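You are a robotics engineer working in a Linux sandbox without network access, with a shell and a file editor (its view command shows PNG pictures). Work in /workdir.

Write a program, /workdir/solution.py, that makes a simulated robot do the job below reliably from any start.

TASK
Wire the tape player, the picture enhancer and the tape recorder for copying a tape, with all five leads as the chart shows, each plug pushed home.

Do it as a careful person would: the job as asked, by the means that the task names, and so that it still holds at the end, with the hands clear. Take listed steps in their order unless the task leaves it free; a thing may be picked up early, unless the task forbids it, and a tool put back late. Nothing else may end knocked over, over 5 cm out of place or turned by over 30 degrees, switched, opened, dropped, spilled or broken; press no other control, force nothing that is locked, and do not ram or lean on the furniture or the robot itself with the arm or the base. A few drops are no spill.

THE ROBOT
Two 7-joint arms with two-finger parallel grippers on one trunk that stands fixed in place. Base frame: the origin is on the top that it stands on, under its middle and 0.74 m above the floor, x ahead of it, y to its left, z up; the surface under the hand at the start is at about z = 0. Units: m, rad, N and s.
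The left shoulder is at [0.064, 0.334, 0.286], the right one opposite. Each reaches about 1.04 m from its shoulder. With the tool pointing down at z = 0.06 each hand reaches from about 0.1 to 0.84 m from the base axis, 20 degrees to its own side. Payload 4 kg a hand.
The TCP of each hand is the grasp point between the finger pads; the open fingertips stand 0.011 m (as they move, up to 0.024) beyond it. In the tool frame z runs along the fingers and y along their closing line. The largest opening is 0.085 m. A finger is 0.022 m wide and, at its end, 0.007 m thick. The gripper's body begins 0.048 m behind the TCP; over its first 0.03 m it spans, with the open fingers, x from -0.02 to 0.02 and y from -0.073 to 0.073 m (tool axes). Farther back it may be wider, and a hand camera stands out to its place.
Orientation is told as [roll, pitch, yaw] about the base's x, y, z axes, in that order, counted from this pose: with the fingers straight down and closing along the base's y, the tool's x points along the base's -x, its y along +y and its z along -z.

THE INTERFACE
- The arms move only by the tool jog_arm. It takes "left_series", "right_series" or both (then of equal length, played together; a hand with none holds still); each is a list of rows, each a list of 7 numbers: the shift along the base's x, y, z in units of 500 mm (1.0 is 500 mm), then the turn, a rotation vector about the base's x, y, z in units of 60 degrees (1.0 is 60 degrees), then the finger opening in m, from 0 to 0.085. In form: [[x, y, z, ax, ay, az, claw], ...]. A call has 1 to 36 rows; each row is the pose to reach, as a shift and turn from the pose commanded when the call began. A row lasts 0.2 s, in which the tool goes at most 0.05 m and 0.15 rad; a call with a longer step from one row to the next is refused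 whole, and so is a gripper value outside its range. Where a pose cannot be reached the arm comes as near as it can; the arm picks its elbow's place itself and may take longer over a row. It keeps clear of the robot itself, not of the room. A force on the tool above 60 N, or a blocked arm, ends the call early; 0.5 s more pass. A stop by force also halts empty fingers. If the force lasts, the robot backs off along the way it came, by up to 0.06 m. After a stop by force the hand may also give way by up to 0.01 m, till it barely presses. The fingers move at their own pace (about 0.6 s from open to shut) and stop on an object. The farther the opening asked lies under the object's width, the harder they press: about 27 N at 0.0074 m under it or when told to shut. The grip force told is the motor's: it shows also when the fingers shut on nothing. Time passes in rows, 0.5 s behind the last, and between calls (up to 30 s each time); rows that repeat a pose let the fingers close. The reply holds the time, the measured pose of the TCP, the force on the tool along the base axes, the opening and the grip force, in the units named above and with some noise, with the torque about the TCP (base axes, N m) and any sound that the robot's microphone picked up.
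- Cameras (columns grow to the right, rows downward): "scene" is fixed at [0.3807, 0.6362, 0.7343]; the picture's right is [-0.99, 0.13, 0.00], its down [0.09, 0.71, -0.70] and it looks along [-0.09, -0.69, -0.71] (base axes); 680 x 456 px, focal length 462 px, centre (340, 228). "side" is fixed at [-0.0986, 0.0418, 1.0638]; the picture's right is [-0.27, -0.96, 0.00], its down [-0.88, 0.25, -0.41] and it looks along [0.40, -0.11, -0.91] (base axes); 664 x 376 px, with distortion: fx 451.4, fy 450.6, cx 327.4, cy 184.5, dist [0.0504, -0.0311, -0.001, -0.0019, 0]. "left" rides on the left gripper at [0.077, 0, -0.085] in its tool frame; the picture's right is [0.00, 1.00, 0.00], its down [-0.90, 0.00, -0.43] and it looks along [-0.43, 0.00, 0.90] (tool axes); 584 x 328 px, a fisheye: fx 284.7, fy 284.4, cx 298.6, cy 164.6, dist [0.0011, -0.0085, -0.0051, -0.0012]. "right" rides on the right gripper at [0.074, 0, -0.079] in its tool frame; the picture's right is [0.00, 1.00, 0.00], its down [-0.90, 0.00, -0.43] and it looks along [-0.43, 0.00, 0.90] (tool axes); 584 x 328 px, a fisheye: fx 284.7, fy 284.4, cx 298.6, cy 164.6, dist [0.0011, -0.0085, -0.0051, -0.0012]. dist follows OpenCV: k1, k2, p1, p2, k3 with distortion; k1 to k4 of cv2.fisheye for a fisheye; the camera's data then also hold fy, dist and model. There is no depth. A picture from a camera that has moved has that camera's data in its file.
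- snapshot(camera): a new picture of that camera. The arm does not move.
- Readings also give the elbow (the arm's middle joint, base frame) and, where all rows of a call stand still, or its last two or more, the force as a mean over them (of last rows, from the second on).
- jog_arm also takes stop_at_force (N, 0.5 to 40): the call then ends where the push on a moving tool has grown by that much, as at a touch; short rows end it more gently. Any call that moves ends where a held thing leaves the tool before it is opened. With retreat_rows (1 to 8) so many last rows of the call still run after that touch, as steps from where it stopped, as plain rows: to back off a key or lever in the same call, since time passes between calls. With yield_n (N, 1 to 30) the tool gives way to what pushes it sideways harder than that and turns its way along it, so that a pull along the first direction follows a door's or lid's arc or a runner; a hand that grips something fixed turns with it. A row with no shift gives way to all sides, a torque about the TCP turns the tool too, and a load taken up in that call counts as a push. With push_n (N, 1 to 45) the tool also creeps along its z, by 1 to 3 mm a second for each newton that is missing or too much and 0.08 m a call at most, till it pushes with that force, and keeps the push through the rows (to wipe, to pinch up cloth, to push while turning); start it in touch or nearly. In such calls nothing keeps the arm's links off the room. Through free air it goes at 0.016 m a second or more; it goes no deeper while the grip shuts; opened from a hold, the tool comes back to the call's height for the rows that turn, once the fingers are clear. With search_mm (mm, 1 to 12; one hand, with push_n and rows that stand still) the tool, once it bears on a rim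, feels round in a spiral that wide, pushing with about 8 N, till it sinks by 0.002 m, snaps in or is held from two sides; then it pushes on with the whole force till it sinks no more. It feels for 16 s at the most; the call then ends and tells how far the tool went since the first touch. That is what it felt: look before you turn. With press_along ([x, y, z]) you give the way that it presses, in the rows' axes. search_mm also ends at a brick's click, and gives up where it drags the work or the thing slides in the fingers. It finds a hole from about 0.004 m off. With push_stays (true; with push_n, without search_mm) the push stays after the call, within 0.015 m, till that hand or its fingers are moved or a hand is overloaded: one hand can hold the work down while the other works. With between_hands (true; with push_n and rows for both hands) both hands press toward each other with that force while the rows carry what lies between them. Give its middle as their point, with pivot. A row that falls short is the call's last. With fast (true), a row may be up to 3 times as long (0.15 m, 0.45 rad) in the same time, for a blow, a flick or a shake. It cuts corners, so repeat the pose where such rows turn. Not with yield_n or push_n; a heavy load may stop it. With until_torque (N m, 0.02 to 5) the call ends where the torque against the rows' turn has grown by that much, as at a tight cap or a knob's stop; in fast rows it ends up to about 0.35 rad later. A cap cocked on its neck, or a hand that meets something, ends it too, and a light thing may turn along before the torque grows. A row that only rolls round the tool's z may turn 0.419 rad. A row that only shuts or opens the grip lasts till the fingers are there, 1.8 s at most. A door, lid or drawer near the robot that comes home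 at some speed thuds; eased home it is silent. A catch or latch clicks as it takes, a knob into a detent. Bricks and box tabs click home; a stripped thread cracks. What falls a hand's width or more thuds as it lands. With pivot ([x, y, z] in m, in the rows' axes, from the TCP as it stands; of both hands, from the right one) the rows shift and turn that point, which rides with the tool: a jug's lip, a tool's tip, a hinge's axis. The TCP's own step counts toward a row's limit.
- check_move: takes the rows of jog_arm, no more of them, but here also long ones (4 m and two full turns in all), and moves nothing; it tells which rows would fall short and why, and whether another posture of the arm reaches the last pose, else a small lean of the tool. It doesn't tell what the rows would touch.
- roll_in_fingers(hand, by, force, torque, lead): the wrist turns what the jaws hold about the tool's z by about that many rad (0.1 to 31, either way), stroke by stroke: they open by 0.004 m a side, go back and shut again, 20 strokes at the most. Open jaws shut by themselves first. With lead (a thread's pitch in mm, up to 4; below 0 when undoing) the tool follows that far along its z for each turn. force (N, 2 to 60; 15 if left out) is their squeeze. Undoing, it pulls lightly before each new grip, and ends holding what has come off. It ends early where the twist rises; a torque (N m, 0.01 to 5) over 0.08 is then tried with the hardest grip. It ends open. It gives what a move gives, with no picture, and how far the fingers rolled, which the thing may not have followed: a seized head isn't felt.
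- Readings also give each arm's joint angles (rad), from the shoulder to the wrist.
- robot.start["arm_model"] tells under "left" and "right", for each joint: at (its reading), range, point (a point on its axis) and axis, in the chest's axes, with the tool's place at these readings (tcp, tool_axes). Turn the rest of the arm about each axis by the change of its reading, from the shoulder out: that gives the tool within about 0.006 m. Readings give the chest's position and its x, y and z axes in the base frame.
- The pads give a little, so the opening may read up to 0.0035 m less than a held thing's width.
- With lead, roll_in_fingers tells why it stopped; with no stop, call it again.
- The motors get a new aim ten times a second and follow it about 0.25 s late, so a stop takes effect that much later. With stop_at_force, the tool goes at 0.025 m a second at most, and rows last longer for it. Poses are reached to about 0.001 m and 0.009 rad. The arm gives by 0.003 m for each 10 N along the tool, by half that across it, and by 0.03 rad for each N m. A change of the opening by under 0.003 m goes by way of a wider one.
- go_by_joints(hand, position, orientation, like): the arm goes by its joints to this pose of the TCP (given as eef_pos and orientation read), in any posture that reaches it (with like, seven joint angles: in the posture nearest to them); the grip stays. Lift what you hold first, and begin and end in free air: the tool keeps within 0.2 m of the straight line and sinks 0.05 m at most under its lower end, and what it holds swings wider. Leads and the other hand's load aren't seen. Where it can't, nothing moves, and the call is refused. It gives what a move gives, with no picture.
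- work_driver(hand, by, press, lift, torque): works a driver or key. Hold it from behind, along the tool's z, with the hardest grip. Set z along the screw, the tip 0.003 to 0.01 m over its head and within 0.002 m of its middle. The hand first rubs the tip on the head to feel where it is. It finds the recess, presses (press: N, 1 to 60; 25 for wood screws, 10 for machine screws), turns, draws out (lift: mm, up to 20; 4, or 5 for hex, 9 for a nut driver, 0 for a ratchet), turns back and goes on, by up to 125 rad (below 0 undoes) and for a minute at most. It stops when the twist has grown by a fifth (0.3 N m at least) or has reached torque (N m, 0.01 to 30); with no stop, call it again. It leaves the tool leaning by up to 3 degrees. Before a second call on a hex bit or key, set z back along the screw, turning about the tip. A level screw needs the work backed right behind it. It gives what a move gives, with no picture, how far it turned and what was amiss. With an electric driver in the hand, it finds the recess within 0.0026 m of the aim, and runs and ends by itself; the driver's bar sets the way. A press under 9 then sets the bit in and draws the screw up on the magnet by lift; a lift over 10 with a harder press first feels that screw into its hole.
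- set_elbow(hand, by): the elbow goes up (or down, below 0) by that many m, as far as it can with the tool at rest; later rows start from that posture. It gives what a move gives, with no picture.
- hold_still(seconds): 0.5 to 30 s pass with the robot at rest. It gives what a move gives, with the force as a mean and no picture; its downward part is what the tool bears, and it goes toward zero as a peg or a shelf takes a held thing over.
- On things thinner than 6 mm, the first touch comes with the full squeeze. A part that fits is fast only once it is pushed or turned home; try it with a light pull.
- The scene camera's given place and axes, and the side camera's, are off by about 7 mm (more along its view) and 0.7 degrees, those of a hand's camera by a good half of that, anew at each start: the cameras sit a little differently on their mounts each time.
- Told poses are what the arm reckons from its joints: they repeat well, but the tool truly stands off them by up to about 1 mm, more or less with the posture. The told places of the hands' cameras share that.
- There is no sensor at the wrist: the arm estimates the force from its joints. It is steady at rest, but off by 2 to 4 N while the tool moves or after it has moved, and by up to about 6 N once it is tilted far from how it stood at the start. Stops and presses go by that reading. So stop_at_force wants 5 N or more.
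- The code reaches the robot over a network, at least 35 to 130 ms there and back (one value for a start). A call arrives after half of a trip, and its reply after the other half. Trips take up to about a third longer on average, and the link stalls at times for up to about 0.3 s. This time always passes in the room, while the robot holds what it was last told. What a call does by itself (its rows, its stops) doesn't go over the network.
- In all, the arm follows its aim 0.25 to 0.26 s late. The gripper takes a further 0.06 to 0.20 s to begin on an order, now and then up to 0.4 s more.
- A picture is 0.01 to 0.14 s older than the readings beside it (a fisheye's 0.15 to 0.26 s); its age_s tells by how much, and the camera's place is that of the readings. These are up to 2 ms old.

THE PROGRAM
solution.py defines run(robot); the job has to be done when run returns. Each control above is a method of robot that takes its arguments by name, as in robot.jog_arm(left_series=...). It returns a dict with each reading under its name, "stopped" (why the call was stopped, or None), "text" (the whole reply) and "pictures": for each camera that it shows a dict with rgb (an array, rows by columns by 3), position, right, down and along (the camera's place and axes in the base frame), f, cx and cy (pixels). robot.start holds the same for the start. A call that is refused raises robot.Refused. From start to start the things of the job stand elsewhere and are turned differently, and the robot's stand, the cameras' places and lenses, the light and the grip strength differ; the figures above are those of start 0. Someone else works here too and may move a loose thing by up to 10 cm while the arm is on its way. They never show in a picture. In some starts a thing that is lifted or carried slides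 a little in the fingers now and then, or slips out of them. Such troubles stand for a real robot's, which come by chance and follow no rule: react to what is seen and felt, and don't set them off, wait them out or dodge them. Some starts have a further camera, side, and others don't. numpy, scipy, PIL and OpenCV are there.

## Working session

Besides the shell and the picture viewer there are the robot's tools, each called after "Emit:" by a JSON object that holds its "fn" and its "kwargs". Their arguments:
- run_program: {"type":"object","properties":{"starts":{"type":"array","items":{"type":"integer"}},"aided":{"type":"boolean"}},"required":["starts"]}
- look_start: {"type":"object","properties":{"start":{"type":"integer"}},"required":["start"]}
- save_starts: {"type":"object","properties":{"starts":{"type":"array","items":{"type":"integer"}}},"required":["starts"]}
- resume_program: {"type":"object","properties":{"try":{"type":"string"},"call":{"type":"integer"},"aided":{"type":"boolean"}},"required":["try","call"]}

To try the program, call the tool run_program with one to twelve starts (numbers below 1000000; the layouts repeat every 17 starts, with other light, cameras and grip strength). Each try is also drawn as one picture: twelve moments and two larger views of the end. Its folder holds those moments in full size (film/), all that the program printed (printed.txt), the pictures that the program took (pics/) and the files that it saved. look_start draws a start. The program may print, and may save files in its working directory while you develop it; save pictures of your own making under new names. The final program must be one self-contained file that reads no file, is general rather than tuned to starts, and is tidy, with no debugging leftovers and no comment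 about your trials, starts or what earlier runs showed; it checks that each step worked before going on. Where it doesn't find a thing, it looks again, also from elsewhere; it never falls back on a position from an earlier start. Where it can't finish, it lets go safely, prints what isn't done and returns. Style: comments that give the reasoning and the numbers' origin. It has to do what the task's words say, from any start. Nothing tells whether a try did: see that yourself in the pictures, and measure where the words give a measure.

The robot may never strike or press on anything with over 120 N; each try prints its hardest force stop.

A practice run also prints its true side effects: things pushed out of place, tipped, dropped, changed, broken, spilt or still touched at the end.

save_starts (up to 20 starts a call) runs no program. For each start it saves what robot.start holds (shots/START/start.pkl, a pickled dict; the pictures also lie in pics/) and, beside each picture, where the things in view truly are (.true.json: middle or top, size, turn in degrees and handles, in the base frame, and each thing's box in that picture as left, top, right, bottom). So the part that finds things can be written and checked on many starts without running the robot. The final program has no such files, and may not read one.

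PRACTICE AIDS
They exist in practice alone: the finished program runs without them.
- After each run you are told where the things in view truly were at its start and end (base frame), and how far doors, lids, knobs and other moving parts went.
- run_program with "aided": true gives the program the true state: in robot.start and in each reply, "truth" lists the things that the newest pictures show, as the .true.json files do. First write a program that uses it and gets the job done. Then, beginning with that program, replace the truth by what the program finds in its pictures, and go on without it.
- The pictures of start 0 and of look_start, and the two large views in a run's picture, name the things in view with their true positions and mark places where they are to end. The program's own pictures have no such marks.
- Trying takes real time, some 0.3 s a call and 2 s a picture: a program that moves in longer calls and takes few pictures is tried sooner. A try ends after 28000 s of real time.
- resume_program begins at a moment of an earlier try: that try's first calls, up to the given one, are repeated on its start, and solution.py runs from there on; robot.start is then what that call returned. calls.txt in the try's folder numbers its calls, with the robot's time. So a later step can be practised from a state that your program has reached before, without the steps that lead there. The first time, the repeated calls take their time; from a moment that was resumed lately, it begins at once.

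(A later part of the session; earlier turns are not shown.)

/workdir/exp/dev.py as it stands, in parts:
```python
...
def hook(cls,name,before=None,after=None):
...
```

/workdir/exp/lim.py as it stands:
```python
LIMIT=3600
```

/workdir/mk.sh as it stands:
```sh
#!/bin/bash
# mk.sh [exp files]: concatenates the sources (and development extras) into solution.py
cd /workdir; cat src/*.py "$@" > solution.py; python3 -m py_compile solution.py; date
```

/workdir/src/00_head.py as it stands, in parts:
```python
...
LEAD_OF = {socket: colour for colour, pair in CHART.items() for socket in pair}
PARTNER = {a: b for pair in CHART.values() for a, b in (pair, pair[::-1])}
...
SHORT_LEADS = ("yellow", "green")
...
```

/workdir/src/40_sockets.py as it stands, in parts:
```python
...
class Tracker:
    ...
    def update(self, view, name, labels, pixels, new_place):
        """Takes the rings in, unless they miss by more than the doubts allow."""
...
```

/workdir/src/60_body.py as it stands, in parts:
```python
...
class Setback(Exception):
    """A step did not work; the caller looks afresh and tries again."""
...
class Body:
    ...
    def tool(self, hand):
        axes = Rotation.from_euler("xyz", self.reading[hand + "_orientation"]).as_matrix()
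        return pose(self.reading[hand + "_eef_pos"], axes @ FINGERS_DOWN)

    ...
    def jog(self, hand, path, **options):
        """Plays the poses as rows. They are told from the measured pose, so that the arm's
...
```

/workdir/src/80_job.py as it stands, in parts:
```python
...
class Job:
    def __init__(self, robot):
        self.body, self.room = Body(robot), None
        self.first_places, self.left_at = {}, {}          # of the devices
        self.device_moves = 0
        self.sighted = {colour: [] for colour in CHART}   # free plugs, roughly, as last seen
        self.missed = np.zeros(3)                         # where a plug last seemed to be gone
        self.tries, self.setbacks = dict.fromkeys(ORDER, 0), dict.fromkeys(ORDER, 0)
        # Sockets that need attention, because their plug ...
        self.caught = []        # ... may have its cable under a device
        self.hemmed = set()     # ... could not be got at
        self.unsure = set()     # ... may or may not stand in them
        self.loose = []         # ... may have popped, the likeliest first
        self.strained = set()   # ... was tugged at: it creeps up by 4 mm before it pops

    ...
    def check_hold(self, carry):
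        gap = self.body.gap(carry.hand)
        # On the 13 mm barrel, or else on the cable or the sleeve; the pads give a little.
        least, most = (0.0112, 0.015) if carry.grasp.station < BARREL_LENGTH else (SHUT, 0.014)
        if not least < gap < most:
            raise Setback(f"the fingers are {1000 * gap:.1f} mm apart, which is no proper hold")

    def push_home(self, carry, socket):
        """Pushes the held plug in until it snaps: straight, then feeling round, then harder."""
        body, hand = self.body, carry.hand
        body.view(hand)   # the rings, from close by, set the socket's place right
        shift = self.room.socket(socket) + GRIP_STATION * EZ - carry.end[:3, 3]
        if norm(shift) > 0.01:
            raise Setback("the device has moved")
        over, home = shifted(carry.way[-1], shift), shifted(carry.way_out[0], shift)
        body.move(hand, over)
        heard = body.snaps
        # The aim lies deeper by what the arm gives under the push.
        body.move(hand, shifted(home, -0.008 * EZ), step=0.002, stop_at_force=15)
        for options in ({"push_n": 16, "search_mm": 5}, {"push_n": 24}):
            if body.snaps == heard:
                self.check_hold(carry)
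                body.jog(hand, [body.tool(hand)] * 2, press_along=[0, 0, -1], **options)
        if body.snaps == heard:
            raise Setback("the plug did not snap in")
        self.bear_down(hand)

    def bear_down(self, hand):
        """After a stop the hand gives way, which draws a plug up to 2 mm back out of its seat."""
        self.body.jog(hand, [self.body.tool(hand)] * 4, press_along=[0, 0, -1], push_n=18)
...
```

```bash
cd /workdir && grep -c PRESS runs/*/log.txt | grep -v ":0"; for f in $(grep -l PRESS runs/0{3,4,5}*/log.txt); do echo $f; grep -A14 PRESS $f | grep -v "^      #.*get_ready" | cut -c1-170; done | head -150
```

```text
runs/016_start20/log.txt:9
runs/016_start30/log.txt:10
runs/016_start37/log.txt:10
runs/016_start47/log.txt:3
runs/019_start16/log.txt:5
runs/019_start30/log.txt:2
runs/033_start85/log.txt:1
runs/037_start16/log.txt:4
runs/037_start30/log.txt:4
runs/037_start55/log.txt:4
runs/037_start60/log.txt:4
runs/037_start61/log.txt:4
runs/037_start62/log.txt:4
runs/037_start63/log.txt:4
runs/037_start64/log.txt:4
runs/037_start65/log.txt:4
runs/039_start120/log.txt:1
runs/039_start121/log.txt:4
runs/033_start85/log.txt
 PRESS #536 ('enhancer', 'IN')
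       #537 1338.5 get_ready jog right [0.3518, -0.3294, 0.7191] F [-2.6, -0.9, 1.5] gap 0.0236
       #538 1341.8 get_ready go_ right [0.3512, -0.3289, 0.7196] F [-1.6, -0.2, 1.0] gap 0.0236
       #539 1344.7 get_ready jog left [0.2784, 0.0232, 0.2922] F [0.7, 1.6, 0.1] gap 0.0236
       #540 1347.5 get_ready jog left [0.3133, -0.0738, 0.2443] F [-0.2, 2.5, 1.0] gap 0.0236
       #541 1350.0 press jog left [0.3128, -0.074, 0.0948] F [0.9, 1.2, 0.8] gap 0.0236
       #542 1352.3 press jog left [0.3372, -0.0675, 0.0945] F [-0.3, 1.0, 0.2] gap 0.0236
       #543 1353.7 press jog left [0.3372, -0.0668, 0.0948] F [-0.54, 1.06, 0.34] gap 0.0128
       #544 1354.8 press jog left [0.337, -0.067, 0.093] F [-2.43, 4.03, 10.84] gap 0.0128
       #545 1356.6 press jog left [0.337, -0.067, 0.093] F [0.57, 1.56, 1.28] gap 0.0236
       #546 1360.3 press jog left [0.2731, -0.0837, 0.2372] F [1.1, 1.8, 0.8] gap 0.0236
       #547 1362.7  go_ left [0.4316, 0.1253, 0.454] F [0.4, 1.5, 1.0] gap 0.0236
       #548 1365.1  go_ left [0.3513, 0.3292, 0.7196] F [0.6, 1.5, 0.5] gap 0.0236
All ten plugs are home.
runs/037_start16/log.txt
 PRESS #381 ('recorder', 'VIDEO IN')
       #382 816.5 get_ready jog right [0.3509, -0.3291, 0.7193] F [-2.0, -1.7, -2.7] gap 0.0236
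       #383 822.9 get_ready go_ left [0.426, -0.1912, 0.2397] F [0.9, 0.4, -0.1] gap 0.0236
       #384 825.1 press jog left [0.4257, -0.1922, 0.1093] F [0.7, 0.3, 0.1] gap 0.0236
       #385 827.4 press jog left [0.4498, -0.1855, 0.1098] F [-1.4, 0.1, -0.6] gap 0.0236
       #386 828.5 press jog left [0.4495, -0.1856, 0.1099] F [-1.15, -0.04, -0.81] gap 0.0127
       #387 830.0 press jog left [0.4496, -0.186, 0.1094] F [-4.11, 4.04, 12.52] gap 0.0127
       #388 831.6 press jog left [0.4491, -0.186, 0.1094] F [-0.22, 1.57, -0.29] gap 0.0236
       #389 834.0 press jog left [0.388, -0.2005, 0.1862] F [2.1, 1.9, -2.6] gap 0.0239
 PRESS #389 ('enhancer', 'IN')
       #390 836.8 get_ready jog left [0.437, 0.0009, 0.2444] F [-1.2, 0.6, -0.6] gap 0.0236
       #391 840.0 press jog left [0.4382, 0.0016, 0.0958] F [-0.6, -0.1, -1.3] gap 0.0236
       #392 842.2 press jog left [0.4614, 0.0082, 0.0938] F [-0.5, -0.3, -1.2] gap 0.0236
       #393 843.6 press jog left [0.4612, 0.0085, 0.0948] F [-0.69, -0.03, -0.92] gap 0.0127
       #394 845.0 press jog left [0.4614, 0.0081, 0.0944] F [-5.23, 2.75, 14.69] gap 0.0127
       #395 846.6 press jog left [0.4613, 0.0081, 0.0944] F [-0.55, 0.03, -0.55] gap 0.0236
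       #396 850.0 press jog left [0.3992, -0.0089, 0.235] F [2.0, 0.6, 0.1] gap 0.0236
 PRESS #396 ('enhancer', 'OUT')
       #397 851.6 get_ready jog left [0.4332, -0.0483, 0.2443] F [-1.3, -1.0, -2.1] gap 0.0236
       #398 854.1 press jog left [0.4343, -0.0476, 0.0944] F [0.4, -0.5, -0.9] gap 0.0236
       #399 856.3 press jog left [0.4588, -0.0482, 0.0944] F [-0.2, -0.4, -0.8] gap 0.0236
       #400 857.7 press jog left [0.4587, -0.0482, 0.0945] F [-0.26, -0.37, -0.66] gap 0.0127
       #401 859.1 press jog left [0.459, -0.0484, 0.0928] F [-4.26, 3.79, 12.94] gap 0.0127
       #402 860.8 press jog left [0.4588, -0.0484, 0.0928] F [-0.19, 0.8, -1.24] gap 0.0236
       #403 864.0 press jog left [0.3922, -0.0475, 0.2153] F [1.0, 0.5, -0.1] gap 0.0236
 PRESS #403 ('player', 'VIDEO OUT')
       #404 868.3 get_ready jog left [0.3506, 0.3287, 0.7192] F [-0.3, -0.3, -0.5] gap 0.0236
       #405 871.9 get_ready jog right [0.5315, -0.0741, 0.5053] F [-3.0, -0.5, -0.6] gap 0.0236
       #406 875.5 get_ready jog right [0.4419, 0.1828, 0.2195] F [-4.4, 0.2, -0.9] gap 0.0236
       #407 877.5 press jog right [0.4411, 0.1822, 0.1102] F [-3.5, -1.4, -1.9] gap 0.0236
       #408 879.8 press jog right [0.4656, 0.1758, 0.11] F [-6.8, -1.9, -1.2] gap 0.0236
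       #409 881.7 press jog right [0.4661, 0.1761, 0.1109] F [-3.37, -0.59, -0.31] gap 0.0127
       #410 883.0 press jog right [0.4664, 0.1767, 0.1106] F [-5.49, -4.05, 13.3] gap 0.0133
       #411 885.1 press jog right [0.4659, 0.1763, 0.1105] F [-3.72, -0.28, -1.97] gap 0.0239
       #412 887.5 press jog right [0.4007, 0.1933, 0.1857] F [-4.0, -0.4, -1.4] gap 0.0239
       #413 892.0  jog right [0.351, -0.3294, 0.7197] F [-1.8, -1.5, -4.6] gap 0.0239
All ten plugs are home.
runs/037_start30/log.txt
 PRESS #409 ('player', 'VIDEO OUT')
       #410 910.6 get_ready go_ left [0.4036, 0.1315, 0.2194] F [-0.5, 3.2, 0.6] gap 0.0244
       #411 912.7 press jog left [0.4045, 0.1318, 0.1095] F [-1.3, 1.6, 0.2] gap 0.0244
       #412 914.8 press jog left [0.4283, 0.1381, 0.1105] F [-1.7, 0.4, 0.8] gap 0.0244
       #413 916.2 press jog left [0.428, 0.1394, 0.11] F [-1.64, 3.5, 2.12] gap 0.0123
    #414 917.4 press jog left [0.4277, 0.1392, 0.1098] F [-2.44, 4.85, 11.24] gap 0.0127 stopped in row 4 (left hand): the held thing left the tool; the commanded pose is
       #415 918.6 press jog left [0.4283, 0.1388, 0.1096] F [-1.26, 2.85, 1.34] gap 0.0244
       #416 921.0 press jog left [0.3639, 0.121, 0.2001] F [0.0, 2.8, 0.2] gap 0.0244
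 PRESS #416 ('enhancer', 'OUT')
       #417 923.0 get_ready jog left [0.4332, -0.0443, 0.2415] F [-0.5, 2.9, 2.0] gap 0.0244
       #418 925.5 press jog left [0.4328, -0.0452, 0.0925] F [-0.5, 3.5, 1.2] gap 0.0244
       #419 927.6 press jog left [0.4587, -0.0443, 0.0931] F [-1.4, 2.5, 1.8] gap 0.0244
       #420 933.4 press jog left [0.4585, -0.0457, 0.093] F [-0.67, 2.37, 2.67] gap 0.0133
       #421 934.8 press jog left [0.459, -0.0462, 0.0927] F [-3.87, 3.53, 14.57] gap 0.0133
       #422 936.8 press jog left [0.4587, -0.0462, 0.0928] F [-0.28, 3.12, 1.06] gap 0.0244
       #423 940.0 press jog left [0.3716, -0.0431, 0.1927] F [-1.2, 4.0, 1.0] gap 0.0244
 PRESS #423 ('enhancer', 'IN')
       #424 941.6 get_ready jog left [0.4362, 0.0048, 0.2427] F [-1.2, 3.1, 0.1] gap 0.0244
       #425 944.0 press jog left [0.4347, 0.0037, 0.0916] F [-0.7, 3.3, 1.7] gap 0.0244
       #426 946.2 press jog left [0.4591, 0.0109, 0.0927] F [-2.1, 2.6, 1.8] gap 0.0244
       #427 947.4 press jog left [0.4592, 0.0105, 0.0929] F [-2.06, 2.42, 1.8] gap 0.0127
       #428 948.8 press jog left [0.4594, 0.0101, 0.0923] F [-5.05, 3.9, 14.91] gap 0.0127
       #429 950.8 press jog left [0.4594, 0.01, 0.0924] F [-0.34, 2.19, 1.77] gap 0.0237
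       #430 954.4 press jog left [0.3765, -0.0103, 0.2133] F [-0.5, 3.5, 1.5] gap 0.0237
 PRESS #430 ('recorder', 'VIDEO IN')
       #431 957.6 get_ready jog right [0.3505, -0.3292, 0.7193] F [0.6, 2.0, -1.2] gap 0.0237
       #432 959.8 get_ready jog left [0.4175, -0.193, 0.2399] F [-1.4, 2.1, 1.0] gap 0.0237
       #433 962.0 press jog left [0.4186, -0.1923, 0.1102] F [-1.2, 2.1, 2.6] gap 0.0237
    #434 964.5 press jog left [0.4398, -0.1881, 0.1107] F [-5.2, 2.4, 1.1] gap 0.0237 TOUCH r8
       #435 965.9 press jog left [0.4396, -0.1881, 0.1106] F [-3.82, 2.47, 0.45] gap 0.0127
       #436 967.2 press jog left [0.4397, -0.1885, 0.1103] F [-7.52, 6.22, 13.46] gap 0.0127
       #437 968.8 press jog left [0.4393, -0.1885, 0.1107] F [-3.05, 1.95, 0.96] gap 0.0237
       #438 971.2 press jog left [0.3792, -0.2024, 0.1869] F [-1.3, 1.4, -0.5] gap 0.0237
       #439 976.3  jog left [0.3522, 0.3292, 0.7193] F [-2.0, 2.9, 1.1] gap 0.0237
All ten plugs are home.
runs/037_start55/log.txt
 PRESS #393 ('enhancer', 'IN')
       #394 938.4 get_ready go_ left [0.4365, 0.0098, 0.2421] F [2.5, 1.7, 0.9] gap 0.0235
       #395 940.8 press jog left [0.4374, 0.0101, 0.0925] F [0.8, -0.2, 2.9] gap 0.0235
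       #396 943.0 press jog left [0.4616, 0.0162, 0.0922] F [1.0, -0.7, 2.4] gap 0.0235
       #397 945.1 press jog left [0.4607, 0.0154, 0.0931] F [-0.06, 0.43, 4.94] gap 0.0122
       #398 946.5 press jog left [0.4606, 0.0149, 0.0927] F [-4.11, 5.09, 14.59] gap 0.0122
       #399 948.2 press jog left [0.4602, 0.015, 0.0927] F [1.36, 3.66, 2.26] gap 0.0241
       #400 951.8 press jog left [0.3799, -0.0051, 0.2149] F [1.9, -0.2, 1.2] gap 0.0241
 PRESS #400 ('player', 'VIDEO OUT')
       #401 957.2 get_ready jog left [0.3521, 0.3284, 0.7182] F [1.6, 1.9, 2.2] gap 0.0241
       #402 960.0 get_ready jog right [0.4322, -0.0514, 0.3179] F [-1.0, 0.2, -0.3] gap 0.0235
       #403 962.8 get_ready jog right [0.4109, 0.1659, 0.2394] F [-1.5, 0.6, -0.2] gap 0.0235
       #404 965.0 press jog right [0.4117, 0.164, 0.1101] F [-0.1, 0.7, 1.1] gap 0.0235
       #405 967.1 press jog right [0.4355, 0.1585, 0.1094] F [-2.7, 0.8, 1.8] gap 0.0235
       #406 968.3 press jog right [0.436, 0.1585, 0.1098] F [-3.12, -0.29, 1.34] gap 0.0129
       #407 969.6 press jog right [0.4355, 0.1586, 0.1095] F [-6.81, -4.84, 14.17] gap 0.0129
       #408 971.2 press jog right [0.4354, 0.1585, 0.1097] F [-1.95, -0.85, 0.08] gap 0.0235
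       #409 973.6 press jog right [0.3726, 0.1747, 0.1878] F [0.0, 0.6, -1.2] gap 0.0235
 PRESS #409 ('recorder', 'VIDEO IN')
       #410 978.8 get_ready jog right [0.3527, -0.3283, 0.7182] F [-0.4, 0.5, -0.1] gap 0.0235
       #411 983.0 get_ready jog left [0.4317, -0.1721, 0.2398] F [-0.8, 1.7, 1.3] gap 0.0241
       #412 985.2 press jog left [0.4316, -0.1711, 0.1105] F [0.0, -0.5, 5.8] gap 0.0241
    #413 987.3 press jog left [0.4476, -0.1678, 0.1106] F [-1.9, -0.3, 3.3] gap 0.0241 TOUCH r8
       #414 989.1 press jog left [0.4461, -0.1674, 0.1106] F [-3.98, 1.53, 4.89] gap 0.0024
       #415 992.0 press jog left [0.4451, -0.1672, 0.1112] F [-1.11, 1.88, 3.6] gap 0.0241
       #416 994.8 press jog left [0.3947, -0.1813, 0.219] F [2.0, 0.7, 1.3] gap 0.0245
Setback: the fingers, 2.4 mm apart, do not hold the lead as they should.
== #416 t995 green ('recorder', 'VIDEO IN') 2
       #417 999.0 survey jog left [0.3507, 0.3292, 0.7194] F [2.0, 1.5, 1.7] gap 0.0245
       #418 1003.5 survey jog right [0.3509, -0.1766, 0.3482] F [1.2, 0.8, 0.7] gap 0.0235
       #419 1004.3 survey jog right [0.3509, -0.1766, 0.3481] F [1.24, 0.79, 0.66] gap 0.0235
  guess #420 green [ 0.4848 -0.0764  0.0065] head 26 match 0.47
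       #421 1008.7 close_views jog right [0.5041, -0.2105, 0.227] F [1.1, 0.2, 0.3] gap 0.0235
--
 PRESS #504 ('enhancer', 'OUT')
       #505 1158.9 get_ready go_ right [0.4743, -0.239, 0.3709] F [0.1, -0.4, -0.9] gap 0.0235
       #506 1162.8 get_ready go_ right [0.3511, -0.3287, 0.7197] F [-0.9, 0.2, -0.7] gap 0.0235
       #507 1167.2 get_ready jog left [0.4409, -0.0398, 0.2418] F [1.8, 1.5, 3.3] gap 0.0235
       #508 1170.3 press jog left [0.4396, -0.0402, 0.0925] F [0.2, 2.4, 2.7] gap 0.0235
       #509 1172.5 press jog left [0.4655, -0.039, 0.0921] F [-1.4, -0.3, 1.7] gap 0.0235
       #510 1173.6 press jog left [0.4655, -0.0391, 0.0922] F [-1.13, -0.17, 1.6] gap 0.0133
       #511 1175.0 press jog left [0.4652, -0.0398, 0.0915] F [-4.76, 1.87, 15.39] gap 0.0129
       #512 1176.5 press jog left [0.4651, -0.0398, 0.0914] F [0.08, -0.08, 2.46] gap 0.0235
       #513 1179.7 press jog left [0.3807, -0.0395, 0.1941] F [3.3, -0.7, 1.0] gap 0.0235
       #514 1182.5  jog left [0.5102, 0.183, 0.4228] F [1.3, -0.7, 2.6] gap 0.0235
       #515 1185.0  jog left [0.3504, 0.328, 0.7194] F [2.0, -0.1, 1.4] gap 0.0235
All ten plugs are home.
runs/037_start60/log.txt
 PRESS #286 ('player', 'VIDEO OUT')
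       #287 683.0 get_ready jog left [0.3514, 0.3293, 0.7195] F [-0.3, 1.6, -2.6] gap 0.0234
       #288 686.0 get_ready jog right [0.4305, -0.1433, 0.2972] F [0.0, -3.3, -1.5] gap 0.0234
       #289 689.0 get_ready jog right [0.4007, 0.101, 0.2376] F [2.5, -2.5, -0.6] gap 0.0234
       #290 691.1 press jog right [0.4006, 0.1007, 0.1077] F [0.3, -3.3, 0.1] gap 0.0234
       #291 693.3 press jog right [0.426, 0.1015, 0.1065] F [-0.5, -4.9, -0.5] gap 0.0234
       #292 694.7 press jog right [0.4259, 0.1016, 0.1068] F [-0.04, -4.55, -0.39] gap 0.0129
       #293 696.0 press jog right [0.4258, 0.1015, 0.1063] F [-4.04, -7.62, 15.16] gap 0.0129
       #294 697.6 press jog right [0.4257, 0.1013, 0.1062] F [0.84, -4.46, 0.29] gap 0.0234
       #295 700.2 press jog right [0.3407, 0.1018, 0.1681] F [0.1, -4.3, -2.1] gap 0.0234
 PRESS #295 ('enhancer', 'OUT')
       #296 702.6 get_ready jog right [0.4033, -0.0794, 0.2451] F [0.4, -1.1, -3.2] gap 0.0234
```

```bash
cd /workdir && python3 - <<'E'
p='src/80_job.py'; s=open(p).read()
old=s[s.index("        for options in ({\"push_n\": 16"):s.index("        if body.snaps == heard:\n            raise Setback(\"the plug did not snap in\")")]
new='''        if body.snaps == heard:
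            self.check_hold(carry)
            body.jog(hand, [body.tool(hand)] * 2, press_along=[0, 0, -1], push_n=16, search_mm=5)
        if body.snaps == heard:
            # The plug sits askew, perhaps because a half-done lead is pinched and tugged with it.
            self.strained |= {socket} | {s for s in seated if PARTNER[s] not in seated}
            self.check_hold(carry)
            body.jog(hand, [body.tool(hand)] * 2, press_along=[0, 0, -1], push_n=24)
'''
s=s.replace(old,new)
s=s.replace('''then harder."""
        body, hand = self.body, carry.hand
''','''then harder."""
        body, hand, seated = self.body, carry.hand, self.room.seated
''')
s=s.replace("# ... was tugged at: it creeps up by 4 mm before it pops","# ... may stand proud: tugged, it creeps up 4 mm before it pops")
open(p,'w').write(s)
E
diff old/src_049/80_job.py src/80_job.py; awk 'length>100' src/*.py; ./mk.sh
```

```text
42c42
<         self.strained = set()   # ... was tugged at: it creeps up by 4 mm before it pops
---
>         self.strained = set()   # ... may stand proud: tugged, it creeps up 4 mm before it pops
276c276
<         body, hand = self.body, carry.hand
---
>         body, hand, seated = self.body, carry.hand, self.room.seated
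286,289c286,293
<         for options in ({"push_n": 16, "search_mm": 5}, {"push_n": 24}):
<             if body.snaps == heard:
<                 self.check_hold(carry)
<                 body.jog(hand, [body.tool(hand)] * 2, press_along=[0, 0, -1], **options)
---
>         if body.snaps == heard:
>             self.check_hold(carry)
>             body.jog(hand, [body.tool(hand)] * 2, press_along=[0, 0, -1], push_n=16, search_mm=5)
>         if body.snaps == heard:
>             # The plug sits askew, perhaps because a half-done lead is pinched and tugged with it.
>             self.strained |= {socket} | {s for s in seated if PARTNER[s] not in seated}
>             self.check_hold(carry)
>             body.jog(hand, [body.tool(hand)] * 2, press_along=[0, 0, -1], push_n=24)
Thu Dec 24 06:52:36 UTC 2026
```

```bash
cd /workdir && cat > exp/press.py <<'E'
hook(Job,'push_home',None,lambda j,r,c,s:j.strained.update([s]*(LEAD_OF[s] not in SHORT_LEADS)))
E
./mk.sh exp/dev.py exp/lim.py exp/press.py
```

```text
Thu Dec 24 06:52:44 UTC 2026
```

Emit:
{"fn": "run_program", "kwargs": {"starts": [522,523,524,525,526,527,528,529,530,531,532,533], "aided": true}}

```text
start 522: the program ran to its end; ended at 945 s after 426 calls; force stops 0; side effects: none; picture: runs/051_start522/film.png
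truly, at the start (base frame, m): yellow lead middle [0.363, 0.225, 0.002]; yellow plug middle [0.353, 0.397, 0.007], turned 7.0 degrees; yellow plug middle [0.373, 0.054, 0.007], turned 8.0 degrees; green lead middle [0.388, -0.181, 0.002]; green plug middle [0.393, -0.009, 0.007], turned 3.0 degrees; green plug middle [0.382, -0.352, 0.007], turned 2.0 degrees; white lead middle [0.318, 0.107, 0.002]; white plug middle [0.312, 0.438, 0.007], turned 8.0 degrees; white plug middle [0.325, -0.225, 0.006], turned 2.0 degrees; red lead middle [0.221, 0.012, 0.003]; red plug middle [0.258, 0.341, 0.006], turned -4.0 degrees; red plug middle [0.192, -0.317, 0.006], turned 177.0 degrees; blue lead middle [0.2, -0.066, 0.002]; blue plug middle [0.136, 0.328, 0.007], turned 12.0 degrees; blue plug middle [0.225, -0.457, 0.006], turned -14.0 degrees; tape recorder middle [0.509, -0.233, 0.038], turned -94.0 degrees
truly, at the end (base frame, m): yellow lead middle [0.457, 0.082, 0.172]; yellow plug middle [0.465, 0.145, 0.089], turned -100.0 degrees; yellow plug middle [0.462, 0.036, 0.074], turned 168.0 degrees; green lead middle [0.472, -0.123, 0.104]; green plug middle [0.463, -0.024, 0.074], turned -108.0 degrees; green plug middle [0.461, -0.155, 0.089], turned 180.0 degrees; white lead middle [0.423, 0.026, 0.077]; white plug middle [0.465, 0.245, 0.089], turned -88.0 degrees; white plug middle [0.458, -0.205, 0.089], turned -75.0 degrees; red lead middle [0.419, -0.024, 0.079]; red plug middle [0.465, 0.195, 0.089], turned -80.0 degrees; red plug middle [0.454, -0.255, 0.089], turned 161.0 degrees; blue lead middle [0.414, -0.006, 0.07]; blue plug middle [0.465, 0.295, 0.087], turned -117.0 degrees; blue plug middle [0.451, -0.304, 0.087], turned -95.0 degrees
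seated 10 tries [1, 1, 3, 1, 1, 1, 1, 1, 2, 1] wall 1422

start 523: the program ran to its end; ended at 1541 s after 713 calls; force stops 0; side effects: none; picture: runs/051_start523/film.png
truly, at the start (base frame, m): yellow lead middle [0.32, 0.084, 0.007]; yellow plug middle [0.342, 0.254, 0.006], turned -7.0 degrees; yellow plug middle [0.284, -0.084, 0.007], turned 170.0 degrees; green lead middle [0.334, -0.156, 0.004]; green plug middle [0.288, 0.009, 0.006], turned 19.0 degrees; green plug middle [0.364, -0.325, 0.006], turned -171.0 degrees; white lead middle [0.364, -0.101, 0.003]; white plug middle [0.293, 0.223, 0.006], turned 7.0 degrees; white plug middle [0.423, -0.426, 0.007], turned 50.0 degrees; red lead middle [0.335, 0.074, 0.002]; red plug middle [0.383, 0.4, 0.007], turned -5.0 degrees; red plug middle [0.28, -0.25, 0.007], turned 173.0 degrees; blue lead middle [0.269, 0.023, 0.002]; blue plug middle [0.264, 0.427, 0.007], turned 8.0 degrees; blue plug middle [0.275, -0.381, 0.006], turned 2.0 degrees; tape player middle [0.502, 0.211, 0.038], turned -96.0 degrees
truly, at the end (base frame, m): yellow lead middle [0.412, 0.062, 0.123]; yellow plug middle [0.441, 0.142, 0.089], turned -43.0 degrees; yellow plug middle [0.475, 0.014, 0.074], turned 164.0 degrees; green lead middle [0.457, -0.109, 0.169]; green plug middle [0.475, -0.045, 0.075], turned 157.0 degrees; green plug middle [0.451, -0.186, 0.089], turned 111.0 degrees; white lead middle [0.421, -0.02, 0.08]; white plug middle [0.452, 0.241, 0.089], turned 120.0 degrees; white plug middle [0.454, -0.236, 0.089], turned -175.0 degrees; red lead middle [0.413, -0.042, 0.096]; red plug middle [0.447, 0.192, 0.089], turned -25.0 degrees; red plug middle [0.458, -0.286, 0.089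], turned -140.0 degrees; blue lead middle [0.413, -0.021, 0.074]; blue plug middle [0.457, 0.291, 0.087], turned -100.0 degrees; blue plug middle [0.46, -0.335, 0.087], turned -143.0 degrees
seated 10 tries [1, 2, 1, 1, 1, 6, 1, 1, 1, 1] wall 2420

start 524: the program ran to its end; ended at 812 s after 344 calls; force stops 0; side effects: none; picture: runs/051_start524/film.png
truly, at the start (base frame, m): yellow lead middle [0.304, 0.319, 0.002]; yellow plug middle [0.315, 0.491, 0.007], turned -1.0 degrees; yellow plug middle [0.292, 0.148, 0.007], turned 1.0 degrees; green lead middle [0.306, -0.152, 0.002]; green plug middle [0.352, 0.013, 0.007], turned -10.0 degrees; green plug middle [0.261, -0.318, 0.007], turned -12.0 degrees; white lead middle [0.255, 0.18, 0.002]; white plug middle [0.262, 0.511, 0.007], turned 6.0 degrees; white plug middle [0.248, -0.152, 0.006], turned 0.0 degrees; red lead middle [0.231, 0.006, 0.002]; red plug middle [0.238, 0.337, 0.007], turned 1.0 degrees; red plug middle [0.224, -0.326, 0.007], turned 6.0 degrees; blue lead middle [0.188, 0.019, 0.002]; blue plug middle [0.234, 0.42, 0.007], turned 2.0 degrees; blue plug middle [0.142, -0.382, 0.006], turned -6.0 degrees; tape player middle [0.46, 0.318, 0.038], turned -89.0 degrees
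truly, at the end (base frame, m): yellow lead middle [0.456, 0.185, 0.149]; yellow plug middle [0.409, 0.242, 0.09], turned 9.0 degrees; yellow plug middle [0.438, 0.108, 0.074], turned -61.0 degrees; green lead middle [0.389, -0.025, 0.143]; green plug middle [0.45, 0.049, 0.075], turned 152.0 degrees; green plug middle [0.411, -0.084, 0.089], turned -73.0 degrees; white lead middle [0.379, 0.104, 0.077]; white plug middle [0.407, 0.341, 0.089], turned -100.0 degrees; white plug middle [0.412, -0.134, 0.089], turned -62.0 degrees; red lead middle [0.375, 0.055, 0.076]; red plug middle [0.408, 0.291, 0.089], turned -100.0 degrees; red plug middle [0.413, -0.184, 0.089], turned -87.0 degrees; blue lead middle [0.371, 0.078, 0.071]; blue plug middle [0.406, 0.391, 0.087], turned -108.0 degrees; blue plug middle [0.414, -0.234, 0.087], turned -151.0 degrees
seated 10 tries [1, 1, 1, 1, 1, 1, 1, 1, 1, 1] wall 1200

start 525: the program ran to its end; ended at 1182 s after 491 calls; force stops 0; side effects: none; picture: runs/051_start525/film.png
truly, at the start (base frame, m): yellow lead middle [0.33, 0.181, 0.002]; yellow plug middle [0.327, 0.353, 0.007], turned 5.0 degrees; yellow plug middle [0.334, 0.009, 0.007], turned 6.0 degrees; green lead middle [0.26, -0.286, 0.002]; green plug middle [0.241, -0.117, 0.007], turned 8.0 degrees; green plug middle [0.277, -0.455, 0.007], turned 4.0 degrees; white lead middle [0.276, -0.061, 0.003]; white plug middle [0.282, 0.268, 0.006], turned 171.0 degrees; white plug middle [0.285, -0.391, 0.006], turned 3.0 degrees; red lead middle [0.263, -0.152, 0.003]; red plug middle [0.293, 0.176, 0.006], turned -2.0 degrees; red plug middle [0.237, -0.473, 0.006], turned -167.0 degrees; blue lead middle [0.216, -0.016, 0.002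]; blue plug middle [0.238, 0.387, 0.007], turned 5.0 degrees; blue plug middle [0.194, -0.42, 0.006], turned -2.0 degrees; tape recorder middle [0.441, -0.286, 0.038], turned -91.0 degrees
truly, at the end (base frame, m): yellow lead middle [0.399, 0.06, 0.12]; yellow plug middle [0.388, 0.1, 0.089], turned -116.0 degrees; yellow plug middle [0.409, -0.031, 0.074], turned 68.0 degrees; green lead middle [0.45, -0.158, 0.149]; green plug middle [0.421, -0.09, 0.074], turned -46.0 degrees; green plug middle [0.392, -0.215, 0.089], turned 177.0 degrees; white lead middle [0.357, -0.024, 0.095]; white plug middle [0.387, 0.2, 0.089], turned -32.0 degrees; white plug middle [0.392, -0.264, 0.089], turned 119.0 degrees; red lead middle [0.341, -0.068, 0.078]; red plug middle [0.387, 0.15, 0.089], turned -107.0 degrees; red plug middle [0.393, -0.314, 0.089], turned -155.0 degrees; blue lead middle [0.353, -0.056, 0.076]; blue plug middle [0.387, 0.25, 0.087], turned -100.0 degrees; blue plug middle [0.394, -0.364, 0.087], turned -167.0 degrees
seated 10 tries [2, 1, 1, 1, 1, 7, 1, 1, 1, 1] wall 1742

start 526: the program ran to its end; ended at 968 s after 450 calls; force stops 0; side effects: none; picture: runs/051_start526/film.png
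truly, at the start (base frame, m): yellow lead middle [0.362, 0.202, 0.002]; yellow plug middle [0.372, 0.374, 0.007], turned 0.0 degrees; yellow plug middle [0.353, 0.031, 0.007], turned 2.0 degrees; green lead middle [0.36, -0.263, 0.002]; green plug middle [0.376, -0.092, 0.007], turned 0.0 degrees; green plug middle [0.344, -0.434, 0.007], turned -2.0 degrees; white lead middle [0.421, 0.119, 0.002]; white plug middle [0.448, 0.45, 0.007], turned 174.0 degrees; white plug middle [0.394, -0.211, 0.006], turned -3.0 degrees; red lead middle [0.249, 0.045, 0.002]; red plug middle [0.296, 0.372, 0.006], turned -11.0 degrees; red plug middle [0.192, -0.278, 0.007], turned 173.0 degrees; blue lead middle [0.238, -0.08, 0.003]; blue plug middle [0.219, 0.312, 0.007], turned 160.0 degrees; blue plug middle [0.299, -0.472, 0.006], turned 6.0 degrees; tape recorder middle [0.517, -0.256, 0.038], turned -89.0 degrees
truly, at the end (base frame, m): yellow lead middle [0.472, 0.084, 0.168]; yellow plug middle [0.48, 0.169, 0.089], turned -101.0 degrees; yellow plug middle [0.474, 0.018, 0.074], turned 152.0 degrees; green lead middle [0.449, -0.106, 0.168]; green plug middle [0.462, -0.041, 0.075], turned 84.0 degrees; green plug middle [0.464, -0.182, 0.089], turned -73.0 degrees; white lead middle [0.439, 0.026, 0.08]; white plug middle [0.494, 0.268, 0.089], turned -104.0 degrees; white plug middle [0.464, -0.232, 0.089], turned 170.0 degrees; red lead middle [0.435, -0.028, 0.084]; red plug middle [0.487, 0.219, 0.089], turned -80.0 degrees; red plug middle [0.464, -0.282, 0.089], turned -173.0 degrees; blue lead middle [0.438, -0.009, 0.082]; blue plug middle [0.5, 0.318, 0.087], turned -115.0 degrees; blue plug middle [0.465, -0.332, 0.087], turned -33.0 degrees; tape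 player middle [0.543, 0.237, 0.038], turned -98.0 degrees
seated 10 tries [1, 1, 1, 1, 1, 2, 1, 1, 1, 1] wall 1504

start 527: the program ran to its end; ended at 1334 s after 573 calls; force stops 0; side effects: none; picture: runs/051_start527/film.png
truly, at the start (base frame, m): yellow lead middle [0.276, 0.15, 0.002]; yellow plug middle [0.28, 0.322, 0.007], turned 2.0 degrees; yellow plug middle [0.271, -0.022, 0.007], turned 3.0 degrees; green lead middle [0.322, -0.346, 0.002]; green plug middle [0.272, -0.182, 0.007], turned -169.0 degrees; green plug middle [0.374, -0.51, 0.007], turned 22.0 degrees; white lead middle [0.183, -0.064, 0.002]; white plug middle [0.169, 0.26, 0.006], turned -180.0 degrees; white plug middle [0.196, -0.389, 0.006], turned -7.0 degrees; red lead middle [0.197, -0.066, 0.003]; red plug middle [0.224, 0.264, 0.007], turned 58.0 degrees; red plug middle [0.165, -0.395, 0.007], turned -7.0 degrees; blue lead middle [0.15, -0.168, 0.003]; blue plug middle [0.09, 0.23, 0.006], turned 8.0 degrees; blue plug middle [0.203, -0.567, 0.006], turned -173.0 degrees; wiring chart middle [0.578, -0.094, 0.186], turned -88.0 degrees
truly, at the end (base frame, m): yellow lead middle [0.346, -0.037, 0.17]; yellow plug middle [0.36, 0.034, 0.089], turned -116.0 degrees; yellow plug middle [0.357, -0.083, 0.074], turned 91.0 degrees; green lead middle [0.35, -0.214, 0.166]; green plug middle [0.358, -0.143, 0.074], turned 111.0 degrees; green plug middle [0.374, -0.289, 0.089], turned -58.0 degrees; white lead middle [0.321, -0.102, 0.066]; white plug middle [0.355, 0.134, 0.09], turned -124.0 degrees; white plug middle [0.387, -0.337, 0.089], turned -77.0 degrees; red lead middle [0.325, -0.151, 0.078]; red plug middle [0.357, 0.084,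 0.089], turned -120.0 degrees; red plug middle [0.401, -0.385, 0.089], turned 170.0 degrees; blue lead middle [0.331, -0.136, 0.078]; blue plug middle [0.352, 0.184, 0.087], turned -85.0 degrees; blue plug middle [0.416, -0.433, 0.087], turned -146.0 degrees
seated 10 tries [1, 1, 3, 1, 1, 2, 1, 2, 1, 1] wall 1889

start 528: the program ran to its end; ended at 869 s after 356 calls; force stops 0; side effects: none; picture: runs/051_start528/film.png
truly, at the start (base frame, m): yellow lead middle [0.269, 0.042, 0.002]; yellow plug middle [0.292, 0.212, 0.007], turned 167.0 degrees; yellow plug middle [0.246, -0.128, 0.007], turned -6.0 degrees; green lead middle [0.293, -0.271, 0.002]; green plug middle [0.301, -0.099, 0.007], turned 3.0 degrees; green plug middle [0.285, -0.442, 0.007], turned 1.0 degrees; white lead middle [0.297, 0.014, 0.002]; white plug middle [0.333, 0.343, 0.006], turned 174.0 degrees; white plug middle [0.252, -0.315, 0.006], turned -7.0 degrees; red lead middle [0.212, -0.041, 0.002]; red plug middle [0.24, 0.29, 0.007], turned 0.0 degrees; red plug middle [0.152, -0.365, 0.007], turned -20.0 degrees; blue lead middle [0.237, -0.061, 0.002]; blue plug middle [0.288, 0.34, 0.007], turned 5.0 degrees; blue plug middle [0.186, -0.461, 0.006], turned -10.0 degrees; tape recorder middle [0.461, -0.286, 0.038], turned -90.0 degrees
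truly, at the end (base frame, m): yellow lead middle [0.397, 0.001, 0.169]; yellow plug middle [0.413, 0.077, 0.089], turned -109.0 degrees; yellow plug middle [0.396, -0.037, 0.074], turned -173.0 degrees; green lead middle [0.394, -0.146, 0.172]; green plug middle [0.398, -0.097, 0.074], turned -92.0 degrees; green plug middle [0.408, -0.211, 0.089], turned -76.0 degrees; white lead middle [0.39, 0.002, 0.103]; white plug middle [0.403, 0.176, 0.089], turned -119.0 degrees; white plug middle [0.408, -0.261, 0.089], turned 172.0 degrees; red lead middle [0.358, -0.082, 0.076]; red plug middle [0.408, 0.126, 0.089], turned -101.0 degrees; red plug middle [0.409, -0.311, 0.089], turned -164.0 degrees; blue lead middle [0.351, -0.067, 0.072]; blue plug middle [0.398, 0.226, 0.087], turned -95.0 degrees; blue plug middle [0.409, -0.361, 0.087], turned -121.0 degrees
seated 10 tries [1, 1, 1, 1, 1, 1, 2, 1, 1, 1] wall 1338

start 529: the program ran to its end; ended at 895 s after 370 calls; force stops 0; side effects: none; picture: runs/051_start529/film.png
truly, at the start (base frame, m): yellow lead middle [0.29, 0.216, 0.002]; yellow plug middle [0.273, 0.387, 0.007], turned 9.0 degrees; yellow plug middle [0.306, 0.045, 0.007], turned 10.0 degrees; green lead middle [0.267, -0.177, 0.002]; green plug middle [0.256, -0.005, 0.007], turned 9.0 degrees; green plug middle [0.277, -0.348, 0.007], turned 7.0 degrees; white lead middle [0.202, 0.007, 0.002]; white plug middle [0.198, 0.339, 0.007], turned 8.0 degrees; white plug middle [0.205, -0.324, 0.006], turned 2.0 degrees; red lead middle [0.227, 0.082, 0.002]; red plug middle [0.215, 0.414, 0.007], turned 5.0 degrees; red plug middle [0.239, -0.249, 0.007], turned 10.0 degrees; blue lead middle [0.157, 0.026,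 0.002]; blue plug middle [0.144, 0.43, 0.007], turned 10.0 degrees; blue plug middle [0.17, -0.378, 0.006], turned 3.0 degrees; tape recorder middle [0.424, -0.194, 0.038], turned -89.0 degrees
truly, at the end (base frame, m): yellow lead middle [0.394, 0.145, 0.132]; yellow plug middle [0.363, 0.176, 0.089], turned -106.0 degrees; yellow plug middle [0.383, 0.062, 0.075], turned 179.0 degrees; green lead middle [0.355, -0.062, 0.166]; green plug middle [0.385, 0.001, 0.075], turned 113.0 degrees; green plug middle [0.369, -0.12, 0.089], turned -65.0 degrees; white lead middle [0.313, 0.048, 0.07]; white plug middle [0.356, 0.276, 0.089], turned -44.0 degrees; white plug middle [0.37, -0.17, 0.089], turned -55.0 degrees; red lead middle [0.313, 0.011, 0.076]; red plug middle [0.359, 0.226, 0.09], turned -104.0 degrees; red plug middle [0.371, -0.221, 0.089], turned -163.0 degrees; blue lead middle [0.314, 0.034, 0.069]; blue plug middle [0.353, 0.326, 0.087], turned -118.0 degrees; blue plug middle [0.373, -0.271, 0.087], turned -2.0 degrees
seated 10 tries [2, 1, 1, 1, 1, 1, 1, 1, 3, 1] wall 1388

start 530: the program ran to its end; ended at 1562 s after 722 calls; force stops 0; side effects: none; picture: runs/051_start530/film.png
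truly, at the start (base frame, m): yellow lead middle [0.404, 0.018, 0.031]; yellow plug middle [0.348, 0.167, 0.007], turned -167.0 degrees; yellow plug middle [0.527, -0.07, 0.067], turned 73.0 degrees; green lead middle [0.408, -0.378, 0.002]; green plug middle [0.39, -0.209, 0.007], turned 4.0 degrees; green plug middle [0.451, -0.543, 0.006], turned 19.0 degrees; white lead middle [0.315, -0.038, 0.002]; white plug middle [0.298, 0.293, 0.007], turned 11.0 degrees; white plug middle [0.335, -0.369, 0.006], turned 5.0 degrees; red lead middle [0.254, -0.216, 0.002]; red plug middle [0.195, 0.11, 0.007], turned 12.0 degrees; red plug middle [0.313, -0.542, 0.007], turned 18.0 degrees; blue lead middle [0.365, -0.258, 0.004]; blue plug middle [0.322, 0.11, 0.008], turned -76.0 degrees; blue plug middle [0.36, -0.656, 0.007], turned 6.0 degrees; tape player middle [0.511, 0.102, 0.038], turned -91.0 degrees
truly, at the end (base frame, m): yellow lead middle [0.457, -0.023, 0.093]; yellow plug middle [0.472, 0.023, 0.089], turned -96.0 degrees; yellow plug middle [0.502, -0.085, 0.074], turned 130.0 degrees; green lead middle [0.475, -0.183, 0.153]; green plug middle [0.505, -0.145, 0.074], turned 70.0 degrees; green plug middle [0.447, -0.278, 0.089], turned -37.0 degrees; white lead middle [0.414, -0.12, 0.071]; white plug middle [0.469, 0.123, 0.089], turned -18.0 degrees; white plug middle [0.454, -0.327, 0.089], turned -21.0 degrees; red lead middle [0.414, -0.15, 0.077]; red plug middle [0.471, 0.073, 0.089], turned -91.0 degrees; red plug middle [0.461, -0.377, 0.089], turned -103.0 degrees; blue lead middle [0.43, -0.14, 0.072]; blue plug middle [0.467, 0.173, 0.087], turned 7.0 degrees; blue plug middle [0.468, -0.427, 0.087], turned -149.0 degrees
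seated 10 tries [1, 1, 2, 6, 1, 3, 1, 2, 2, 1] wall 2605

start 531: the program ran to its end; ended at 787 s after 338 calls; force stops 0; side effects: none; picture: runs/051_start531/film.png
truly, at the start (base frame, m): yellow lead middle [0.375, 0.257, 0.002]; yellow plug middle [0.374, 0.428, 0.007], turned 4.0 degrees; yellow plug middle [0.376, 0.085, 0.007], turned 5.0 degrees; green lead middle [0.338, -0.253, 0.002]; green plug middle [0.354, -0.082, 0.007], turned 1.0 degrees; green plug middle [0.322, -0.423, 0.007], turned 1.0 degrees; white lead middle [0.308, 0.075, 0.003]; white plug middle [0.311, 0.404, 0.006], turned 2.0 degrees; white plug middle [0.232, -0.242, 0.007], turned 152.0 degrees; red lead middle [0.313, -0.016, 0.003]; red plug middle [0.295, 0.312, 0.006], turned 5.0 degrees; red plug middle [0.352, -0.342, 0.007], turned -151.0 degrees; blue lead middle [0.235, 0.015, 0.002]; blue plug middle [0.211, 0.418, 0.007], turned 12.0 degrees; blue plug middle [0.259, -0.389, 0.006], turned 5.0 degrees; tape recorder middle [0.525, -0.235, 0.038], turned -89.0 degrees
truly, at the end (base frame, m): yellow lead middle [0.473, 0.092, 0.166]; yellow plug middle [0.449, 0.154, 0.089], turned -91.0 degrees; yellow plug middle [0.477, 0.02, 0.075], turned -13.0 degrees; green lead middle [0.445, -0.122, 0.107]; green plug middle [0.483, -0.04, 0.074], turned -169.0 degrees; green plug middle [0.47, -0.161, 0.089], turned -71.0 degrees; white lead middle [0.426, 0.024, 0.087]; white plug middle [0.445, 0.254, 0.089], turned -4.0 degrees; white plug middle [0.471, -0.211, 0.089], turned -90.0 degrees; red lead middle [0.423, -0.026, 0.077]; red plug middle [0.447, 0.204, 0.089], turned -69.0 degrees; red plug middle [0.472, -0.26, 0.09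], turned -155.0 degrees; blue lead middle [0.413, -0.003, 0.07]; blue plug middle [0.443, 0.304, 0.087], turned -114.0 degrees; blue plug middle [0.473, -0.311, 0.087], turned -113.0 degrees
seated 10 tries [2, 1, 1, 1, 1, 1, 1, 1, 1, 1] wall 1243

start 532: the program ran to its end; ended at 994 s after 457 calls; force stops 0; side effects: none; picture: runs/051_start532/film.png
truly, at the start (base frame, m): yellow lead middle [0.351, 0.235, 0.002]; yellow plug middle [0.339, 0.407, 0.007], turned 7.0 degrees; yellow plug middle [0.362, 0.064, 0.007], turned 12.0 degrees; green lead middle [0.298, -0.154, 0.007]; green plug middle [0.382, -0.014, 0.006], turned 141.0 degrees; green plug middle [0.314, -0.309, 0.006], turned 27.0 degrees; white lead middle [0.341, 0.084, 0.007]; white plug middle [0.3, 0.387, 0.006], turned -2.0 degrees; white plug middle [0.256, -0.189, 0.008], turned -89.0 degrees; red lead middle [0.315, -0.13, 0.002]; red plug middle [0.283, 0.2, 0.006], turned 4.0 degrees; red plug middle [0.347, -0.459, 0.007], turned 10.0 degrees; blue lead middle [0.24, -0.088, 0.002]; blue plug middle [0.277, 0.315, 0.007], turned 3.0 degrees; blue plug middle [0.203, -0.49, 0.006], turned -4.0 degrees; tape player middle [0.507, 0.206, 0.038], turned -92.0 degrees
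truly, at the end (base frame, m): yellow lead middle [0.44, 0.063, 0.1]; yellow plug middle [0.451, 0.133, 0.089], turned -106.0 degrees; yellow plug middle [0.468, 0.011, 0.074], turned -42.0 degrees; green lead middle [0.429, -0.11, 0.095]; green plug middle [0.464, -0.049, 0.074], turned -29.0 degrees; green plug middle [0.455, -0.171, 0.089], turned 44.0 degrees; white lead middle [0.419, 0.028, 0.111]; white plug middle [0.455, 0.233, 0.089], turned -93.0 degrees; white plug middle [0.453, -0.221, 0.089], turned -87.0 degrees; red lead middle [0.409, -0.041, 0.076]; red plug middle [0.453, 0.183, 0.089], turned -113.0 degrees; red plug middle [0.452, -0.271, 0.089], turned -93.0 degrees; blue lead middle [0.404, -0.023, 0.068]; blue plug middle [0.456, 0.283, 0.087], turned -108.0 degrees; blue plug middle [0.451, -0.321, 0.087], turned -128.0 degrees
seated 10 tries [1, 1, 1, 2, 1, 1, 1, 1, 1, 2] wall 1678

start 533: the program ran to its end; ended at 852 s after 366 calls; force stops 0; side effects: none; picture: runs/051_start533/film.png
truly, at the start (base frame, m): yellow lead middle [0.385, 0.194, 0.002]; yellow plug middle [0.426, 0.361, 0.007], turned -10.0 degrees; yellow plug middle [0.344, 0.027, 0.007], turned -9.0 degrees; green lead middle [0.385, -0.302, 0.002]; green plug middle [0.379, -0.13, 0.007], turned 7.0 degrees; green plug middle [0.391, -0.473, 0.007], turned 6.0 degrees; white lead middle [0.332, -0.123, 0.002]; white plug middle [0.35, 0.207, 0.006], turned 168.0 degrees; white plug middle [0.333, -0.455, 0.006], turned 1.0 degrees; red lead middle [0.295, -0.034, 0.002]; red plug middle [0.331, 0.295, 0.007], turned -6.0 degrees; red plug middle [0.259, -0.364, 0.007], turned 2.0 degrees; blue lead middle [0.216, -0.195, 0.002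]; blue plug middle [0.211, 0.209, 0.007], turned 9.0 degrees; blue plug middle [0.221, -0.599, 0.006], turned 2.0 degrees; wiring chart middle [0.68, -0.024, 0.186], turned -92.0 degrees
truly, at the end (base frame, m): yellow lead middle [0.458, 0.047, 0.11]; yellow plug middle [0.457, 0.079, 0.09], turned 14.0 degrees; yellow plug middle [0.457, -0.041, 0.074], turned 17.0 degrees; green lead middle [0.477, -0.162, 0.167]; green plug middle [0.456, -0.101, 0.074], turned -43.0 degrees; green plug middle [0.46, -0.211, 0.089], turned -172.0 degrees; white lead middle [0.406, -0.034, 0.068]; white plug middle [0.461, 0.178, 0.089], turned -153.0 degrees; white plug middle [0.458, -0.261, 0.089], turned -87.0 degrees; red lead middle [0.407, -0.081, 0.076]; red plug middle [0.458, 0.128, 0.089], turned -109.0 degrees; red plug middle [0.455, -0.311, 0.089], turned -163.0 degrees; blue lead middle [0.404, -0.067, 0.068]; blue plug middle [0.463, 0.228, 0.087], turned -104.0 degrees; blue plug middle [0.453, -0.361, 0.087], turned -110.0 degrees
seated 10 tries [1, 1, 2, 1, 1, 1, 1, 1, 1, 1] wall 1308
```

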